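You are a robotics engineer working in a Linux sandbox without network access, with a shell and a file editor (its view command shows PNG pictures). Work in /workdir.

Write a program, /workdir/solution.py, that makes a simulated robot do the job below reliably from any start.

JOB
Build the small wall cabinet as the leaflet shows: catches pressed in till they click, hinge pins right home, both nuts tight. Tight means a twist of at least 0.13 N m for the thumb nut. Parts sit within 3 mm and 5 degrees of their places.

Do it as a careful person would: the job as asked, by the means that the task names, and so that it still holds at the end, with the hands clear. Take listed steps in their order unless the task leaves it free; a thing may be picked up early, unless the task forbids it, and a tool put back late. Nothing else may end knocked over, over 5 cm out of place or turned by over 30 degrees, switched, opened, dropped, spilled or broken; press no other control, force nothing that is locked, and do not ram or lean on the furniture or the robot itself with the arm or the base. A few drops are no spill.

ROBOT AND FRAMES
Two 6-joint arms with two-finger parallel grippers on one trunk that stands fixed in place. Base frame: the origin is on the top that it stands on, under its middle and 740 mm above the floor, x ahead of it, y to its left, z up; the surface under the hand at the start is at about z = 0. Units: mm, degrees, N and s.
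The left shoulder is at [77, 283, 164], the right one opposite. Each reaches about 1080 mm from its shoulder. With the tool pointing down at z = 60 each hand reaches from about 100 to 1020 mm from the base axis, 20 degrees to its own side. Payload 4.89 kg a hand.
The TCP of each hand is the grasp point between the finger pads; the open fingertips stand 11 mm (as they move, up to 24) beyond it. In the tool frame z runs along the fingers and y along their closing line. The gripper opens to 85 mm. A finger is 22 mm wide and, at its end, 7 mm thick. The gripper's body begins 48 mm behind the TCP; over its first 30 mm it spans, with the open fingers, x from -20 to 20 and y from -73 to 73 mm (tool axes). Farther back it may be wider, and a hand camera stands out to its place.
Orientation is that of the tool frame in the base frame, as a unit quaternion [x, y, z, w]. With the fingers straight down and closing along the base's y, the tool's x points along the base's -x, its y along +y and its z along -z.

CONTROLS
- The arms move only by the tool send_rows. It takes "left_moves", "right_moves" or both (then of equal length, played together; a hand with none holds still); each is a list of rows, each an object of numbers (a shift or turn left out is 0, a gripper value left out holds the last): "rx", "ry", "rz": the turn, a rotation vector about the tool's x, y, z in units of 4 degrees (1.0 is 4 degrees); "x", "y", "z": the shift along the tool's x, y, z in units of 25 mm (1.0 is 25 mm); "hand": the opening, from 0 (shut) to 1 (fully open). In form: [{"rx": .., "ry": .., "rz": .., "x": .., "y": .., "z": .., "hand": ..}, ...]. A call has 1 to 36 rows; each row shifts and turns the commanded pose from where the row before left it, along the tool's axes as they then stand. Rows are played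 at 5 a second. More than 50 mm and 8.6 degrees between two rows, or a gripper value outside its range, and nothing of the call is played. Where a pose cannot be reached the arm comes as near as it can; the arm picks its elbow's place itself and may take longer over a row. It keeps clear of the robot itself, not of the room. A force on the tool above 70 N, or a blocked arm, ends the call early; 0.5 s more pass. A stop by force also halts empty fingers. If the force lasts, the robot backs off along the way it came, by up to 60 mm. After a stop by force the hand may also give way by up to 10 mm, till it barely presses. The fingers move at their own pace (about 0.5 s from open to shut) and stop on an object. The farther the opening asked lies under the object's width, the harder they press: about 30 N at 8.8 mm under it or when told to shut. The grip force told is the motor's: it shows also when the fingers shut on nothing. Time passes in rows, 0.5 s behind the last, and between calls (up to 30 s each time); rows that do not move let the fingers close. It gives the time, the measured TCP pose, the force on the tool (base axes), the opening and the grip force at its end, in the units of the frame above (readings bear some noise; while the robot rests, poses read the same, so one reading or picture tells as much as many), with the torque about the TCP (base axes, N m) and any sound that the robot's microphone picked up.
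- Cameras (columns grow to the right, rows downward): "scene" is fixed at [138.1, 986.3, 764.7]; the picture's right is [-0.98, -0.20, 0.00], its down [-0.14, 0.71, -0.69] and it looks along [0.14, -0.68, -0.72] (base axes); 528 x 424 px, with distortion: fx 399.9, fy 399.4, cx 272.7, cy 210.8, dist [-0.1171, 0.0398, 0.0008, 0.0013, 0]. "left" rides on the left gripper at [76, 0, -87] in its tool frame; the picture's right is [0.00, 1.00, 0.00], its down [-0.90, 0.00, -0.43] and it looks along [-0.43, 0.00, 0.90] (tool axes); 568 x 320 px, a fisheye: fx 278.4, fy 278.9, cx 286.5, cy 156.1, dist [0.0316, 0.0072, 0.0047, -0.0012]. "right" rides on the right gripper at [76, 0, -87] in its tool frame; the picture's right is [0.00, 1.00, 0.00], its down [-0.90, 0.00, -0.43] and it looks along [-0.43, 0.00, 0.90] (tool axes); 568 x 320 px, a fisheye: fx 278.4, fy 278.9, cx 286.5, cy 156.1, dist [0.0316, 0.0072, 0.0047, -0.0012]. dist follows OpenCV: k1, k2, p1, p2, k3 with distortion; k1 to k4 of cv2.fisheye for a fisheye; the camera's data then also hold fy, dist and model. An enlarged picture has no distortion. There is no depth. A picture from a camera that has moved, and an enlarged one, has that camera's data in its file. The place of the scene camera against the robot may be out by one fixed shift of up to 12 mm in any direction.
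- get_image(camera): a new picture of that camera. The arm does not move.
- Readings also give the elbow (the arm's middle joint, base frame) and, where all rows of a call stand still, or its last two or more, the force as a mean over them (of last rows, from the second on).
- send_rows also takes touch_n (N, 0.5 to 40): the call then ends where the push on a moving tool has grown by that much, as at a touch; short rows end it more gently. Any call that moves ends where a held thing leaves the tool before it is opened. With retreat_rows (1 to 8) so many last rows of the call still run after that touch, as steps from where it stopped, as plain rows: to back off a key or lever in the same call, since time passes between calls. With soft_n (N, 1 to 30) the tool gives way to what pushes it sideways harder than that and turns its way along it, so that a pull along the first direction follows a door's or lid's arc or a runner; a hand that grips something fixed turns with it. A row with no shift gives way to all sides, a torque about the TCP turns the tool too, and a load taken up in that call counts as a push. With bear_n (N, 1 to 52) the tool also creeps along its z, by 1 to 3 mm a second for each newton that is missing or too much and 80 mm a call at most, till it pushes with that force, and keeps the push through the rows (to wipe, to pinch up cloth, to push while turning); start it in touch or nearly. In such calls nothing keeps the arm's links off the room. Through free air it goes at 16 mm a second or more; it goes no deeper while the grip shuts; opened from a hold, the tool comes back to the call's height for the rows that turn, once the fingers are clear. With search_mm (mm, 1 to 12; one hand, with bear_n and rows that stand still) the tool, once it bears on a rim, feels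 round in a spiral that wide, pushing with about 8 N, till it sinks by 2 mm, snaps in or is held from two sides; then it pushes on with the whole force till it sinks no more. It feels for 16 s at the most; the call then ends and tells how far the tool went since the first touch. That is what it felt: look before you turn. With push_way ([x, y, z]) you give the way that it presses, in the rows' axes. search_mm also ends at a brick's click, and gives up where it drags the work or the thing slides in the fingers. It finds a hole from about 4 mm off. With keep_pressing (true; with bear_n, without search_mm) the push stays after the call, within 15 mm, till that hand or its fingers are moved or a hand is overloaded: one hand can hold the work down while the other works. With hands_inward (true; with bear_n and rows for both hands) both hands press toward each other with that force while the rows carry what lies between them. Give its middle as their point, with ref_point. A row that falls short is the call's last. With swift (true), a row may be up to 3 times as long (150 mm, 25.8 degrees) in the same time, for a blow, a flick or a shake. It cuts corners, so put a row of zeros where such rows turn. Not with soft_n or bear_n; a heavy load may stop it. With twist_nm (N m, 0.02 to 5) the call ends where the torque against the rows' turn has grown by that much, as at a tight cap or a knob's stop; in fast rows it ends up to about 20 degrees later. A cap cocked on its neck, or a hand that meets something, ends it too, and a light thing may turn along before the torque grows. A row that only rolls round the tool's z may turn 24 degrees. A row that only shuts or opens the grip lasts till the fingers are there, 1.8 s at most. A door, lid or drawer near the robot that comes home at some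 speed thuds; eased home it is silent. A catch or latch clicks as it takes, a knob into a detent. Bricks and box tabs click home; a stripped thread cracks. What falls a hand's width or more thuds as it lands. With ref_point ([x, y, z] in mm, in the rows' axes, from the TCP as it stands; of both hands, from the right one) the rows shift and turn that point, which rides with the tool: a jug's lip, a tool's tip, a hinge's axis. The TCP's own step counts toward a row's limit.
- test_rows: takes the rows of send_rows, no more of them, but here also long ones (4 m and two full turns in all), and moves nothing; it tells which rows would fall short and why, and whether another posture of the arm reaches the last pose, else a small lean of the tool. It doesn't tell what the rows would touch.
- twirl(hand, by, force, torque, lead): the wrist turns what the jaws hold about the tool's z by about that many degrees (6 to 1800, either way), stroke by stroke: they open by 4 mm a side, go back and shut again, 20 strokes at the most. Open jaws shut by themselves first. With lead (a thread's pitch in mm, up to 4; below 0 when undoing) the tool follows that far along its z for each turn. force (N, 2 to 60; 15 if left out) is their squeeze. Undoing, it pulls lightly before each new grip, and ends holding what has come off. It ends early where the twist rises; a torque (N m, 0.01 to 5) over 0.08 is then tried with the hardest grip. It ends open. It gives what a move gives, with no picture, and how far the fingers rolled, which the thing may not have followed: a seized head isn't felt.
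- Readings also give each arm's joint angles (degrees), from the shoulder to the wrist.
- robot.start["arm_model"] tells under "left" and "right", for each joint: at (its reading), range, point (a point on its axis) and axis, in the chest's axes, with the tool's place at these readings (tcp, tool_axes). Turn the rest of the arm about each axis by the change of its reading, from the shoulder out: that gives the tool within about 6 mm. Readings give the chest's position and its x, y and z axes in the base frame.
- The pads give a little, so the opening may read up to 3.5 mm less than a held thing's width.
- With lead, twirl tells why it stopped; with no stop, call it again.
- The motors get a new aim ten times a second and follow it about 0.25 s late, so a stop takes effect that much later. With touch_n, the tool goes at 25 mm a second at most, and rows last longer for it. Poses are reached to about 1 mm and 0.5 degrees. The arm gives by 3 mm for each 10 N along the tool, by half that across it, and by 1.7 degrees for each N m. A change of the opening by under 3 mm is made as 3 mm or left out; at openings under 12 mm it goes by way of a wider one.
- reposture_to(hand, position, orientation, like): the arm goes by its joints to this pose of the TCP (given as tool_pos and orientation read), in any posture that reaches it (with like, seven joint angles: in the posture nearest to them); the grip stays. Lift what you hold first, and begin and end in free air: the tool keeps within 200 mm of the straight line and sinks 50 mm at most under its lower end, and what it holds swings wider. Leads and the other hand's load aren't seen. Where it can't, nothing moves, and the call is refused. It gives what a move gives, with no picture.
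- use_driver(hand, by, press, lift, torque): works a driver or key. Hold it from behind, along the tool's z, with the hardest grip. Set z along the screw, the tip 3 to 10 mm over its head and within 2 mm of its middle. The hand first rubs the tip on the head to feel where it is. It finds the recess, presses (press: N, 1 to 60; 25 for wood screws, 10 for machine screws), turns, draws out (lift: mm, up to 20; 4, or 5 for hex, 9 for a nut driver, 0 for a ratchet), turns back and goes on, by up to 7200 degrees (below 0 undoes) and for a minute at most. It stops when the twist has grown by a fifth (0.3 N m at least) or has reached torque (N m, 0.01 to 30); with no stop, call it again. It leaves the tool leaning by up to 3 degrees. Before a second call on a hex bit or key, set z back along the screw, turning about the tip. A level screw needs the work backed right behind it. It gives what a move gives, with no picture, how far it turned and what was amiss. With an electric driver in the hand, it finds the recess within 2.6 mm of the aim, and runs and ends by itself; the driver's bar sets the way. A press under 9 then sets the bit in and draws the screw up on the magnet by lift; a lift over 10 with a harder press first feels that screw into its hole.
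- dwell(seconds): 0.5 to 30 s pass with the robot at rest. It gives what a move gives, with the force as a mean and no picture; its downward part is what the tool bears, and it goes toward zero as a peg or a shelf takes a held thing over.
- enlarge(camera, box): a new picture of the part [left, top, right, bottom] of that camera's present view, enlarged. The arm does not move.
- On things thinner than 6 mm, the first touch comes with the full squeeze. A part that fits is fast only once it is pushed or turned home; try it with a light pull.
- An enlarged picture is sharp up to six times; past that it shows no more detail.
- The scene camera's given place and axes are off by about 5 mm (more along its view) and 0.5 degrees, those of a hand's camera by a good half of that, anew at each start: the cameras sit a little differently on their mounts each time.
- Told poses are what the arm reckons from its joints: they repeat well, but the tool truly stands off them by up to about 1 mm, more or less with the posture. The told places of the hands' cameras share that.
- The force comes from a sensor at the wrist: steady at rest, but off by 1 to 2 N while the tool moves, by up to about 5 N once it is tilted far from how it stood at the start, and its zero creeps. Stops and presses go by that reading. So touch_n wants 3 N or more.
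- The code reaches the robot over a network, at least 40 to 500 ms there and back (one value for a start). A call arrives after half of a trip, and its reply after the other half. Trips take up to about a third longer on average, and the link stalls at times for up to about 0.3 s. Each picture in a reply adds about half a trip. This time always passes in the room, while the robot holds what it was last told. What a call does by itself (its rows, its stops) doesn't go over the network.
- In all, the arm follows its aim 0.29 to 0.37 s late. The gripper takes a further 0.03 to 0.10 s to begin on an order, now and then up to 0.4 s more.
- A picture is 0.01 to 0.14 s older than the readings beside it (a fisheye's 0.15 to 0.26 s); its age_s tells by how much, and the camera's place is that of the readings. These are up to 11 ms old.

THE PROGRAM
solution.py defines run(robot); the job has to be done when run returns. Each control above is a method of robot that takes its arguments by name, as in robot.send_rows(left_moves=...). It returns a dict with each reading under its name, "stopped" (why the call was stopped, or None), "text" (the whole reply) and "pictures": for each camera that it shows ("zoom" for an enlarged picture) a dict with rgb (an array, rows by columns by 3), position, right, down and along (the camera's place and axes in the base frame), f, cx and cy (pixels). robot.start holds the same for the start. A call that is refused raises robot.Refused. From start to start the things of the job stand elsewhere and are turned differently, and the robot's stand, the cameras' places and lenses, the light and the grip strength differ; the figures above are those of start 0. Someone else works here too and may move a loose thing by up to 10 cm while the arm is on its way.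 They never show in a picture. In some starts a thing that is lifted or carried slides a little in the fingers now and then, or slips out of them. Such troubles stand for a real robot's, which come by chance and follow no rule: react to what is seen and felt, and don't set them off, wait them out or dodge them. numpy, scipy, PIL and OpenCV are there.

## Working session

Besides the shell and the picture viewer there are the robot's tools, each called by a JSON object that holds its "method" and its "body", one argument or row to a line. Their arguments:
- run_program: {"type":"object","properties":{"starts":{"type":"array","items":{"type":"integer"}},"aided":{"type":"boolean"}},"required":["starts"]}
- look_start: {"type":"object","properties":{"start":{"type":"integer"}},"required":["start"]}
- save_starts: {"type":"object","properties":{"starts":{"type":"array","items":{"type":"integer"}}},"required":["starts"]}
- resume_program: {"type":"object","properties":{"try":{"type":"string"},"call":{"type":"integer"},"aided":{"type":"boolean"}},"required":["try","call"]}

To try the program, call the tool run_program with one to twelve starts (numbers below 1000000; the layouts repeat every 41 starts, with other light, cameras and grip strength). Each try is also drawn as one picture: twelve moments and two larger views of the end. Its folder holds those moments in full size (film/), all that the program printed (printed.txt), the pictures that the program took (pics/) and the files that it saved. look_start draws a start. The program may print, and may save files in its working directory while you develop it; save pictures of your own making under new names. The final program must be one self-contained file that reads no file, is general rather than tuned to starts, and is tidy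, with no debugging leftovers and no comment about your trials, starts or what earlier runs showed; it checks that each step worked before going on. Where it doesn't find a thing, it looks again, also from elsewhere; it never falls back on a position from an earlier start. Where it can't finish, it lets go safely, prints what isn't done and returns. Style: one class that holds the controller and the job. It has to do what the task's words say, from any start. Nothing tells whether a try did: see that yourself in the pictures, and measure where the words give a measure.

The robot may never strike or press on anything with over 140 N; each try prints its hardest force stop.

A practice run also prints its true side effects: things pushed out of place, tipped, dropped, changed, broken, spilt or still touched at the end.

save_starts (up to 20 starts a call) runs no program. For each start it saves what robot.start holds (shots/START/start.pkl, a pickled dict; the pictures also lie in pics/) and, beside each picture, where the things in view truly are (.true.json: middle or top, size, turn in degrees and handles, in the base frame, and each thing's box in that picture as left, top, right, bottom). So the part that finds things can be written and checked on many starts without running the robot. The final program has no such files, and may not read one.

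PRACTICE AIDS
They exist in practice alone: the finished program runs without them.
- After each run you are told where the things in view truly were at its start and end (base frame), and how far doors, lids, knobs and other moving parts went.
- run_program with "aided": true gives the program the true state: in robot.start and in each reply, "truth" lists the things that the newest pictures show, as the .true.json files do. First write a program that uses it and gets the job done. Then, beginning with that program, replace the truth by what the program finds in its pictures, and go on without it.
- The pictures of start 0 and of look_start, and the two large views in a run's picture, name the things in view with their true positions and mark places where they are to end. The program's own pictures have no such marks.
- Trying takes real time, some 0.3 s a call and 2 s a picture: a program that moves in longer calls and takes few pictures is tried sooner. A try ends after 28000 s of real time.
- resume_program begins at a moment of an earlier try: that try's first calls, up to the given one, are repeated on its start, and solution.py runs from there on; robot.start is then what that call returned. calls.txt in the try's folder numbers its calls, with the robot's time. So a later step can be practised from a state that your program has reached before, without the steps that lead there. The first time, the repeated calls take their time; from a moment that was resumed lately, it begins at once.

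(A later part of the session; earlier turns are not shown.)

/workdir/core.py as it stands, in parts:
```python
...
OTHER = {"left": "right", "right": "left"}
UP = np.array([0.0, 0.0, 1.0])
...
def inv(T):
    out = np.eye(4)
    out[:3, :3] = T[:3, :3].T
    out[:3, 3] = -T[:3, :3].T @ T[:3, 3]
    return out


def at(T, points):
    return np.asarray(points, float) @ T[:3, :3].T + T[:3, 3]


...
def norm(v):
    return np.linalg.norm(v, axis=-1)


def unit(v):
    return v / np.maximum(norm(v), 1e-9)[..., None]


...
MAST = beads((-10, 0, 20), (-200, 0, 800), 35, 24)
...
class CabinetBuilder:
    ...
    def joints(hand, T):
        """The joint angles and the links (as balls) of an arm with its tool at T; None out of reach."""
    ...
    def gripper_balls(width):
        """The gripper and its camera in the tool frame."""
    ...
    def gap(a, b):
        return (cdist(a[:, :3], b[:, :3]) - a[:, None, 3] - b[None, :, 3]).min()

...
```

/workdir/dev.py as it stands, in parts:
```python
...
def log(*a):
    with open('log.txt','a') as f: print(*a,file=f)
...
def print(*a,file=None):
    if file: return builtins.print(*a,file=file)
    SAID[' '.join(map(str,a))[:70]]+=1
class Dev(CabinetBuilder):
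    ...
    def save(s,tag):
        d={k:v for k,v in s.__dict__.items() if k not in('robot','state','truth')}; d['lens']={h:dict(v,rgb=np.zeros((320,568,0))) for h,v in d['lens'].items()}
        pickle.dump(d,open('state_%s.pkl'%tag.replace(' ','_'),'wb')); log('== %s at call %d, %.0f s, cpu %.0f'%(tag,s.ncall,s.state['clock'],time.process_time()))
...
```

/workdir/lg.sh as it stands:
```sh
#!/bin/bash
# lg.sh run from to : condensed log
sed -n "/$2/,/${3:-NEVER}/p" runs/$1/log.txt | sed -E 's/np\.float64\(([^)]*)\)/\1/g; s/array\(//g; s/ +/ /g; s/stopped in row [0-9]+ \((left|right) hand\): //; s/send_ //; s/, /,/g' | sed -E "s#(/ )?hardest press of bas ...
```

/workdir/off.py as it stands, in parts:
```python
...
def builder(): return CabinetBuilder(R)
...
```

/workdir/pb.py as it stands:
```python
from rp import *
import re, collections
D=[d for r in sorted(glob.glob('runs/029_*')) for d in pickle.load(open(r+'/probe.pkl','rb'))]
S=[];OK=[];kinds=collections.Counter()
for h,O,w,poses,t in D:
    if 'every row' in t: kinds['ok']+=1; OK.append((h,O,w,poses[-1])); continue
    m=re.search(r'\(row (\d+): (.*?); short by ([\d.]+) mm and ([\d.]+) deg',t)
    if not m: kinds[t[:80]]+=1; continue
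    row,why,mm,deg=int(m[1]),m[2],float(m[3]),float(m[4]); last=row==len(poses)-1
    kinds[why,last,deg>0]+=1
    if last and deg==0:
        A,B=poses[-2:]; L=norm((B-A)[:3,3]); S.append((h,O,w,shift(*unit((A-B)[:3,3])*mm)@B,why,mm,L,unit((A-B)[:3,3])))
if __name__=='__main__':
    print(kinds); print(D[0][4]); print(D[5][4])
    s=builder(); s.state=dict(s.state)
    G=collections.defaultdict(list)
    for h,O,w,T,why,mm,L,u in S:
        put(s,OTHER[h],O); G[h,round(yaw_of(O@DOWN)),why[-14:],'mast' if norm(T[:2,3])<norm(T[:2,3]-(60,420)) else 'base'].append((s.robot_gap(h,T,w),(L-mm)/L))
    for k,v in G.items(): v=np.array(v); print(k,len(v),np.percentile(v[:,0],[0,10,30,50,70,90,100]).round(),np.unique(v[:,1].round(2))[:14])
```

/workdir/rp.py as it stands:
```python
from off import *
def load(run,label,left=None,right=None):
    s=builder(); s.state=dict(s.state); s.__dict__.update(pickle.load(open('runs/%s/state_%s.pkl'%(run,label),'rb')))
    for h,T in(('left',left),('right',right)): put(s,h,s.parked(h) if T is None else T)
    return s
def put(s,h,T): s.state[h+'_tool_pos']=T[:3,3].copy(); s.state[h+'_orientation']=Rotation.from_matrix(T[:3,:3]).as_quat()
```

```bash
cd /workdir && cat > pb2.py <<'E'
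from pb import *
s=builder(); s.state=dict(s.state)
def parts(h,T,w):
    a=s.joints(h,T)
    if a is None: return None
    g=s.gripper_balls(w); g=np.c_[at(T,g[:,:3]),g[:,3]]; n=17
    P={'body':g[:3],'cam':g[3:6],'tip':np.r_[g[6:15],g[6+n:15+n]],'fing':np.r_[g[15:20],g[15+n:20+n]],'knuck':np.r_[g[20:23],g[20+n:23+n]],
       'w1':a[3][:4],'w2':a[3][4:7],'w3':a[3][7:],'elb':a[2][:3],'fore':a[2][3:],'base':a[1][:5],'sho':a[1][5:9],'up':a[1][9:]}
    return P,a[0]
G=collections.defaultdict(list)
for h,O,w,T,why,mm,L,u in S:
    r=parts(h,T,w)
    if r is None: continue
    P,q=r; Q,_=parts(OTHER[h],O,w); best=[]
    for a in('body','cam','tip','fing','knuck','w1','w2','w3','fore','elb','up'):
        obs={'mast':MAST,'Obase':Q['base'],'Osho':Q['sho'],'Oup':Q['up']}
        if a not in('fore','elb','up'): obs.update(base=P['base'],sho=P['sho'],up=P['up'])
        for b,B in obs.items(): best.append((s.gap(P[a],B),a,b))
    g,a,b=min(best); G[why[-4:],a,b].append((g,q[2],T[2,3]))
for k in sorted(G,key=lambda k:(k[2],k[1])):
    v=np.array(G[k]); 
    if len(v)>3: print(k,len(v),np.percentile(v[:,0],[0,15,50,85,100]).round(),'bend max',v[:,1].max().round())
E
python3 pb2.py
```

```text
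(' arm', 'body', 'Obase') 7 [34. 35. 35. 39. 41.] bend max 87.0
(' arm', 'cam', 'Obase') 28 [ 5.  9. 14. 18. 30.] bend max 99.0
('body', 'cam', 'Obase') 10 [12. 20. 24. 34. 38.] bend max 103.0
('body', 'knuck', 'Obase') 38 [22. 30. 36. 41. 45.] bend max 104.0
(' arm', 'knuck', 'Obase') 12 [15. 21. 26. 37. 40.] bend max 88.0
(' arm', 'tip', 'Obase') 48 [ 8. 11. 14. 18. 37.] bend max 112.0
('body', 'tip', 'Obase') 151 [ 2. 19. 31. 41. 48.] bend max 112.0
(' arm', 'body', 'Osho') 18 [37. 39. 41. 43. 45.] bend max 103.0
(' arm', 'cam', 'Osho') 33 [ 0. 10. 13. 22. 26.] bend max 108.0
('body', 'cam', 'Osho') 7 [ 9. 15. 25. 29. 30.] bend max 91.0
(' arm', 'fing', 'Osho') 7 [ 5. 19. 25. 28. 33.] bend max 109.0
('body', 'knuck', 'Osho') 6 [22. 23. 30. 35. 37.] bend max 107.0
(' arm', 'knuck', 'Osho') 29 [11. 24. 28. 36. 47.] bend max 103.0
(' arm', 'tip', 'Osho') 5 [13. 21. 26. 30. 31.] bend max 110.0
(' arm', 'w3', 'Osho') 13 [20. 26. 32. 38. 41.] bend max 94.0
(' arm', 'cam', 'Oup') 4 [27. 28. 30. 31. 32.] bend max 84.0
('body', 'tip', 'base') 129 [ 5. 18. 29. 40. 45.] bend max 158.0
('body', 'w1', 'base') 9 [42. 44. 48. 49. 49.] bend max 160.0
('body', 'cam', 'mast') 31 [-7.  3.  9. 21. 34.] bend max 155.0
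('body', 'fing', 'mast') 8 [27. 28. 29. 32. 38.] bend max 147.0
('body', 'knuck', 'mast') 29 [ 3.  8. 21. 29. 36.] bend max 145.0
('body', 'tip', 'mast') 195 [-0. 15. 24. 33. 47.] bend max 159.0
('body', 'w1', 'mast') 7 [24. 27. 31. 36. 40.] bend max 127.0
('body', 'cam', 'sho') 81 [-5. 10. 20. 26. 34.] bend max 159.0
('body', 'fing', 'sho') 8 [10. 16. 23. 32. 33.] bend max 147.0
('body', 'knuck', 'sho') 53 [13. 24. 29. 36. 49.] bend max 159.0
('body', 'tip', 'sho') 5 [16. 16. 21. 23. 26.] bend max 142.0
('body', 'w1', 'up') 10 [50. 50. 50. 50. 50.] bend max 159.0
```

```bash
cd /workdir && cat > pb3.py <<'E'
from pb import *
from scipy.optimize import least_squares
s=builder()
def skel(h,T):
    a=s.joints(h,T)
    if a is None: return None
    q,I,M,O=a; base=I[4,:3]; inw=unit(I[8,:3]-base)
    return dict(base=base,inw=inw,elbow=M[2,:3],w1=O[0,:3],w2=O[3,:3],w3=O[6,:3],z=T[:3,2],T=T,bend=q[2])
rows=[(skel(h,T),skel(OTHER[h],O),why,1) for h,O,w,T,why,mm,L,u in S]+[(skel(h,T),skel(OTHER[h],O),'ok',0) for h,O,w,T in OK]
rows=[r for r in rows if r[0]]
A={k:np.array([r[0][k] for r in rows]) for k in rows[0][0]}; B={k:np.array([r[1][k] for r in rows]) for k in rows[0][0]}
edge=np.array([r[3] for r in rows])>0; other=np.array(['other' in r[2] for r in rows]); N=len(rows)
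def seg(a,b,c,d):
    u=b-a; v=d-c; w=a-c; uu=(u*u).sum(-1)+1e-9; vv=(v*v).sum(-1)+1e-9; uv=(u*v).sum(-1); uw=(u*w).sum(-1); vw=(v*w).sum(-1)
    t=np.clip((uv*vw-vv*uw)/(uu*vv-uv*uv+1e-6),0,1); r=np.clip((uv*t+vw)/vv,0,1); t=np.clip((uv*r-uw)/uu,0,1)
    return norm(w+u*t[...,None]-v*r[...,None])
P0=dict(f_y0=12,f_z0=10,f_y1=30,f_z1=-25,f_r=15,k_y0=45,k_z0=-45,k_y1=30,k_z1=-80,k_r=25,a_z0=-70,a_z1=-130,a_r=45,t_z0=10,t_z1=-20,t_r=14,c_x0=50,c_z0=-110,c_x1=80,c_z1=-98,c_r=22,
  w1_r=50,w2_r=50,w3_r=50,b_z0=10,b_z1=60,b_r=95,s_z0=70,s_z1=180,s_r=75,h_0=38,h_1=158,h_r=75,u_r=70,m_x0=-10,m_z0=20,m_x1=-200,m_r=45,mf_x=0,mf_z0=-20,mf_z1=10,mf_r=50)
def model(p):
    T=A['T']; L=lambda *v: T[:,:3,:3]@np.array(v,float)+T[:,:3,3]; C=lambda *v: np.tile(np.array(v,float),(N,1))
    H={'axis':(L(0,0,p['a_z0']),L(0,0,p['a_z1']),p['a_r']),'tip':(L(0,0,p['t_z0']),L(0,0,p['t_z1']),p['t_r']),'cam':(L(p['c_x0'],0,p['c_z0']),L(p['c_x1'],0,p['c_z1']),p['c_r']),
       'w1':(A['w1'],A['w2'],p['w1_r']),'w2':(A['w2'],A['w3'],p['w2_r']),'w3':(A['w3'],A['w3']+60*A['z'],p['w3_r'])}
    for k in(1,-1):
        for n in 'fk': H[n+str(k)]=(L(0,k*p[n+'_y0'],p[n+'_z0']),L(0,k*p[n+'_y1'],p[n+'_z1']),p[n+'_r'])
    O={'mast':(C(p['m_x0'],0,p['m_z0']),C(p['m_x1'],0,800),p['m_r']),'foot':(C(p['mf_x'],0,p['mf_z0']),C(p['mf_x'],0,p['mf_z1']),p['mf_r'])}
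    for n,X in(('',A),('O',B)):
        g=X['base']*(1,1,0)
        O[n+'base']=(g+UP*p['b_z0'],g+UP*p['b_z1'],p['b_r']); O[n+'sho']=(g+UP*p['s_z0'],g+UP*p['s_z1'],p['s_r'])
        O[n+'hous']=(X['base']+X['inw']*p['h_0'],X['base']+X['inw']*p['h_1'],p['h_r']); O[n+'up']=(X['base']+X['inw']*138,X['elbow']+X['inw']*138,p['u_r'])
    names=[(a,b) for a in H for b in O]
    Ha,Hb=(np.array([v[i] for v in H.values()])[:,None] for i in(0,1)); Oa,Ob=(np.array([v[i] for v in O.values()])[None] for i in(0,1))
    d=seg(Ha,Hb,Oa,Ob)-np.array([v[2] for v in H.values()])[:,None,None]-np.array([v[2] for v in O.values()])[None,:,None]
    return d.reshape(-1,N),names
K=list(P0); x0=np.array([P0[k] for k in K],float)
def res(x,soft):
    d,_=model(dict(zip(K,x))); m=d.min(0); g=m-soft*np.log(np.exp(-(d-m)/soft).sum(0))
    return np.r_[np.where(edge,g,np.minimum(g,0)),0.1*(x-x0)]
if __name__=='__main__':
    x=x0
    for soft in(3,1,.3): x=least_squares(res,x,args=(soft,),loss='soft_l1',f_scale=2,max_nfev=25).x
    p=dict(zip(K,x.round(1).tolist())); print(p); d,names=model(p); g=d.min(0); print(np.percentile(g[edge],[0,2,10,50,90,98,100]))
    for i in np.unique(d.argmin(0)):
        m=(d.argmin(0)==i)&edge
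        if m.sum()>5: print(names[i],m.sum(),g[m].std().round(1),other[m].mean().round(1),end='; ')
    pickle.dump(p,open('caps.pkl','wb'))
E
time python3 pb3.py
```

```text
{'f_y0': 19.5, 'f_z0': 7.1, 'f_y1': 24.2, 'f_z1': -26.4, 'f_r': 15.8, 'k_y0': 48.6, 'k_z0': -68.4, 'k_y1': 30.5, 'k_z1': -79.8, 'k_r': 23.9, 'a_z0': -93.5, 'a_z1': -125.9, 'a_r': 53.0, 't_z0': 3.2, 't_z1': -20.0, 't_r': 6.0, 'c_x0': 50.0, 'c_z0': -110.0, 'c_x1': 82.2, 'c_z1': -97.1, 'c_r': 18.7, 'w1_r': 57.3, 'w2_r': 40.6, 'w3_r': 40.2, 'b_z0': 59.1, 'b_z1': 59.1, 'b_r': 95.9, 's_z0': 69.7, 's_z1': 188.4, 's_r': 75.8, 'h_0': 35.9, 'h_1': 144.0, 'h_r': 66.8, 'u_r': 83.4, 'm_x0': 10.9, 'm_z0': 26.2, 'm_x1': -204.0, 'm_r': 22.3, 'mf_x': -3.5, 'mf_z0': -20.0, 'mf_z1': 63.3, 'mf_r': 50.1}
[-16.45 -12.09  -6.83   0.25   5.57  10.86  16.4 ]
('axis', 'up') 6 3.5 0.0; ('axis', 'Obase') 12 3.3 0.8; ('axis', 'Osho') 6 7.5 1.0; ('axis', 'Oup') 37 4.8 0.9; ('cam', 'mast') 12 3.1 0.0; ('cam', 'hous') 6 3.1 0.0; ('cam', 'up') 45 2.4 0.0; ('cam', 'Osho') 28 5.3 1.0; ('cam', 'Ohous') 6 4.8 1.0; ('cam', 'Oup') 22 3.0 1.0; ('w1', 'foot') 6 3.7 0.0; ('w1', 'sho') 8 1.8 0.0; ('w1', 'up') 35 1.9 0.0; ('f1', 'foot') 105 3.7 0.0; ('f1', 'base') 73 6.9 0.0; ('f1', 'Obase') 128 6.3 0.1; ('f1', 'Osho') 14 2.9 1.0; ('k1', 'foot') 11 3.2 0.0; ('k1', 'up') 13 2.4 0.0; ('k1', 'Obase') 26 3.6 0.0; ('k1', 'Osho') 9 5.0 0.8; ('k1', 'Oup') 23 3.1 1.0; ('f-1', 'foot') 107 4.1 0.0; ('f-1', 'base') 70 5.8 0.0; ('f-1', 'Obase') 78 6.4 0.2; ('k-1', 'foot') 10 5.1 0.0; ('k-1', 'up') 33 2.2 0.0; ('k-1', 'Obase') 9 4.8 0.0; 
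real	0m38.655s
user	0m34.234s
sys	0m8.212s
```

```bash
cd /workdir && cat > pb4.py <<'E'
from pb import *
im=Image.new('RGB',(1400,700),'white'); d=ImageDraw.Draw(im)
for k,c in enumerate(((60,420),(0,0))):
    for r in(50,75,100,125): d.ellipse([k*700+350-2.3*r,350-2.3*r,k*700+350+2.3*r,350+2.3*r],outline=(200,200,200))
for h,O,w,T,why,mm,L,u in S:
    if 'body' not in why: continue
    tips=at(T,[(x,y,24) for x in(-11,11) for y in(-w/2-7,w/2+7)]); z=at(T,(0,0,24))[2]
    k=int(norm(T[:2,3])<norm(T[:2,3]-(60,420))); c=np.array(((60,420),(0,0))[k])
    p=min(tips,key=lambda p:norm(p[:2]-c))[:2]-c; lean=np.degrees(np.arccos(-T[2,2]))
    if lean<25: continue
    X,Y=k*700+350+2.3*p[0],350-2.3*p[1]; d.ellipse([X-2,Y-2,X+2,Y+2],fill=(255,0,0) if z<10 else (0,160,0) if z<60 else (0,0,255))
im.save('view/a.png')
E
python3 pb4.py
```

```text
(no output)
```

View /workdir/view/a.png

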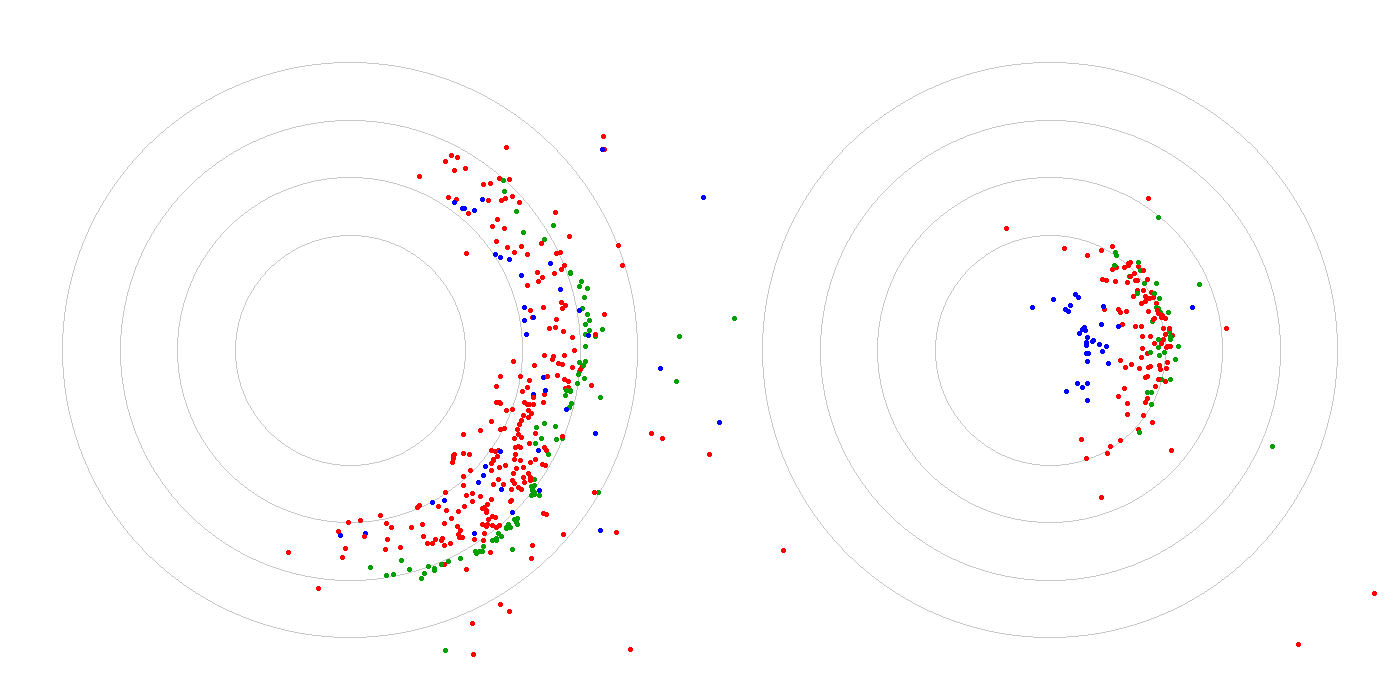

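```bash
cd /workdir && python3 - <<'E'
from pb3 import *
print(np.bincount((np.array([x[5] for x in S])%10).astype(int)), np.bincount((np.array([x[6]-x[5] for x in S]).round()%10).astype(int)))
p=pickle.load(open('caps.pkl','rb')); d,names=model(p); g=d.min(0); am=d.argmin(0)
m=np.array([names[i][0][0]=='f' and names[i][1].endswith('base') for i in am])&edge
T=A['T'][m]; c=np.array([60,420,59.]); loc=np.array([at(inv(t),c) for t in T]); r=g[m]
u=unit(loc-(0,0,7)); feats={'ux':u[:,0],'|ux|':abs(u[:,0]),'|uy|':abs(u[:,1]),'uz':u[:,2],'z':T[:,2,3],'lean':-T[:,2,2],'az':np.arctan2(T[:,1,3]-420,T[:,0,3]-60),'left':(A['base'][m,1]>0)*1.}
for k,f in feats.items():
    o=np.argsort(f); print(k,[(round(f[c].mean(),2),round(r[c].mean(),1),round(r[c].std(),1)) for c in np.array_split(o,6)])
E
```

```text
[ 85 112 100  62 129 129 120  75  89  99] [ 85  99  89  75 120 129 129  62 100 112]
ux [(np.float64(-0.85), np.float64(-1.3), np.float64(5.6)), (np.float64(-0.55), np.float64(0.9), np.float64(7.0)), (np.float64(-0.18), np.float64(-1.1), np.float64(5.2)), (np.float64(0.16), np.float64(-0.7), np.float64(5.2)), (np.float64(0.55), np.float64(0.9), np.float64(6.2)), (np.float64(0.84), np.float64(-1.6), np.float64(8.1))]
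|ux| [(np.float64(0.07), np.float64(-0.0), np.float64(4.5)), (np.float64(0.28), np.float64(-1.7), np.float64(5.9)), (np.float64(0.47), np.float64(-0.1), np.float64(6.7)), (np.float64(0.63), np.float64(1.7), np.float64(6.2)), (np.float64(0.78), np.float64(-0.3), np.float64(7.6)), (np.float64(0.91), np.float64(-2.5), np.float64(6.1))]
|uy| [(np.float64(0.09), np.float64(-1.8), np.float64(7.4)), (np.float64(0.29), np.float64(-0.1), np.float64(7.8)), (np.float64(0.49), np.float64(-0.0), np.float64(6.0)), (np.float64(0.64), np.float64(-0.5), np.float64(5.8)), (np.float64(0.78), np.float64(-0.8), np.float64(5.9)), (np.float64(0.9), np.float64(0.4), np.float64(4.4))]
uz [(np.float64(0.13), np.float64(2.2), np.float64(4.5)), (np.float64(0.27), np.float64(-1.1), np.float64(4.7)), (np.float64(0.39), np.float64(-3.1), np.float64(4.2)), (np.float64(0.51), np.float64(-1.8), np.float64(7.7)), (np.float64(0.64), np.float64(0.9), np.float64(7.8)), (np.float64(0.87), np.float64(-0.1), np.float64(6.7))]
z [(np.float64(14.77), np.float64(-6.4), np.float64(5.8)), (np.float64(18.44), np.float64(-2.5), np.float64(4.7)), (np.float64(21.05), np.float64(-0.2), np.float64(3.6)), (np.float64(31.13), np.float64(3.2), np.float64(4.6)), (np.float64(56.48), np.float64(5.9), np.float64(4.7)), (np.float64(101.94), np.float64(-2.8), np.float64(5.6))]
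lean [(np.float64(0.47), np.float64(-3.3), np.float64(7.4)), (np.float64(0.55), np.float64(-1.1), np.float64(7.0)), (np.float64(0.64), np.float64(-0.7), np.float64(6.0)), (np.float64(0.72), np.float64(0.5), np.float64(5.5)), (np.float64(0.8), np.float64(0.1), np.float64(5.9)), (np.float64(0.9), np.float64(1.8), np.float64(4.9))]
az [(np.float64(-1.19), np.float64(0.1), np.float64(6.3)), (np.float64(-0.88), np.float64(2.2), np.float64(5.5)), (np.float64(-0.67), np.float64(-0.4), np.float64(6.0)), (np.float64(-0.44), np.float64(-5.5), np.float64(5.6)), (np.float64(-0.06), np.float64(0.1), np.float64(5.9)), (np.float64(0.57), np.float64(0.7), np.float64(6.1))]
left [(np.float64(0.0), np.float64(-2.6), np.float64(6.8)), (np.float64(0.0), np.float64(0.3), np.float64(6.6)), (np.float64(0.0), np.float64(-0.8), np.float64(5.3)), (np.float64(0.47), np.float64(1.9), np.float64(5.8)), (np.float64(1.0), np.float64(-0.3), np.float64(6.7)), (np.float64(1.0), np.float64(-1.4), np.float64(5.9))]
```

```bash
cd /workdir && W=200 ./lg.sh 028_start134 "== nut 2" "== clearing" | grep -v dwell | sed -E 's/would fall short: row [0-9,]+//; s/the arm would meet//; s/ and 0.0 degrees//' | awk '{k=$0; sub(/^ *#[0-9]+/,"",k); gsub(/[0-9.]+/,"",k); if(k==p){n++} else {if(n)print "   x",n; n=0; print}; p=k}' | head -16;  for n in 134 140; do echo "## $n"; W=190 ./lg.sh 028_start$n "== hinge pin 1" "== spacer 1" | grep -v "dwell\|hinge 0\|examine" | head -42; done
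```

```text
== nut 2 at call 607,1364 s,cpu 214
#609 pick nut left 830 lean 20 at [ 2. 0. 19.]
#610 nut examine [(2.8,0.83,[191.6,539.3,8.6]),0.0,0.0)]
#615 grip 19.3 [-1.3 -1.3 0.4] [-0.38 -0.8 0.64]
 #620 test left hand  (row 25:  the other arm; short by 371.0 mm; no clear posture reaches the last pose from here; it does with the too
   x 1
 #622 test left hand  (row 16:  the other arm; short by 371.0 mm; no clear posture reaches the last pose from here; it does with the tool t
 #623 test left hand  (row 15:  the other arm; short by 341.0 mm and 4.0 degrees; no clear posture reaches the last pose from here; it does with the too
 #624 test left hand  (row 25:  the other arm; short by 371.0 mm; no clear posture reaches the last pose from here; it does with the too
   x 1
 #626 test left hand  (row 16:  the other arm; short by 371.0 mm; no clear posture reaches the last pose from here; it does with the tool t
 #627 test left hand  (row 15:  the other arm; short by 341.0 mm and 4.0 degrees; no clear posture reaches the last pose from here; it does with the too
 #628 test left hand  (row 25:  the other arm; short by 385.0 mm; another posture of the arm reaches the last pose)
   x 1
 #630 test left hand  (row 14:  the other arm; short by 391.0 mm and 5.0 degrees; another posture of the arm reaches the last pose)
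 #631 test left hand  (row 27:  the other arm; short by 385.0 mm; another posture of the arm reaches the last pose)
## 134
== hinge pin 1 at call 382,795 s,cpu 191
#384 pick pin left 870 lean 0 at [-29. -0. 20.]
#391 grip 11.5 [-0.8 0.8 1. ] [-0.2 -0.22 -0.24]
#402 pin 42.94 [-42.94 -0.11 0.26] [-1. 0.2 0. ]
#404 pin 28.66 [-28.66 -0.3 0.48] [-0.7 0.9 -0.2]
#406 pin 9.32 [-9.32 0.16 0.51] [-1.8 1.3 -2.1]
#408 pin 1.33 [-1.33 -0.45 0.52] [-2.2 3.6 -3.1]
== hinge pin 2 at call 411,850 s,cpu 194
#413 pick pin left 821 lean 33 at [-29. -0. 20.]
#420 grip 11.5 [ 1.4 -3.3 12.5] [ 0.09 0.6 -3.22]
#430 pin 42.84 [-42.83 0.83 0.58] [-1.6 0.5 -0.2]
#432 pin 32.96 [-32.96 0.1 0.24] [-2.3 -3.6 -0.6]
#434 pin 31.96 [-31.9 2.21 0.94] [-2.9 -2.9 -0.8]
#441 pin 42.88 [-42.88 0.26 1.38] [-2.6 -0.1 -3. ]
#443 pin 36.35 [-36.34 0.94 0.35] [-3.4 -3.4 -0.1]
#452 pin 51.23 [-51.2 2.06 -0.79] [-1.9 -4.1 0.7]
#459 pin 43.45 [-43.44 0.16 0.88] [-1.2 -0.4 -3.1]
#461 pin 38.65 [-38.63 1.46 0.26] [-3.1 -3.3 0.2]
#471 down -0.43
#473 SETBACK hinge pin 2 the pin did not go home
#475 pick pin left 871 lean 0 at [-29. -0. 20.]
#485 grip 11.5 [-0.9 1.1 1.3] [-0.01 0.14 0.25]
#499 pin 43.11 [-43.11 0.12 0.16] [-2.6 0.2 -0.7]
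#501 pin 29.23 [-29.23 -0.06 -0.11] [-1.6 0.4 -0.4]
#503 pin 7.8 [-7.8 -0.39 0.12] [-1.4 0.3 -0.7]
#505 pin -2.79 [ 2.79 -0.74 0.14] [-2.4 -4.2 -0.5]
== spacer 1 at call 508,1023 s,cpu 205
## 140
== hinge pin 1 at call 412,622 s,cpu 248
#414 pick pin left 868 lean 0 at [-29. -0. 20.]
#420 grip 11.9 [ 0.2 -0.2 1.2] [ 0.3 -0.15 0.31]
#430 pin 43.68 [-43.68 -0.41 0.53] [-0.1 0.6 0.2]
#432 pin 29.71 [-29.71 -0.57 0.49] [-0.8 0.3 0.1]
#434 pin 9.06 [-9.06 0.04 0.63] [0.2 0.5 0.5]
#436 pin 1.6 [-1.59 -0.6 0.21] [-1.4 4.3 0.8]
== hinge pin 2 at call 439,670 s,cpu 252
#441 pick pin left 797 lean 33 at [-29. -0. 20.]
 #443 677s l touch_n=8 [247.6,362.7,75.3] F [-0.5,0.2,1.4] T [-0.04,-0.11,0.02] w 21.6 | touch; 
#444 SETBACK hinge pin 2 the hand met something
#449 pick pin right 799 lean 0 at [-29. -0. 20.]
#455 grip 11.9 [-0.1 0.1 0.1] [-0.21 -0.08 0.03]
#465 pin 42.93 [-42.93 0.04 0.49] [-2.7 0. -1. ]
#467 pin 28.83 [-28.83 0.08 0.09] [-1.2 -0.2 -2.1]
#469 pin 8.71 [-8.71 -0.11 -0.01] [-1.2 0.1 -1.7]
#471 pin -2.89 [ 2.89 0.14 -0.01] [-0.9 -3.4 -1.4]
== spacer 1 at call 474,742 s,cpu 256
```

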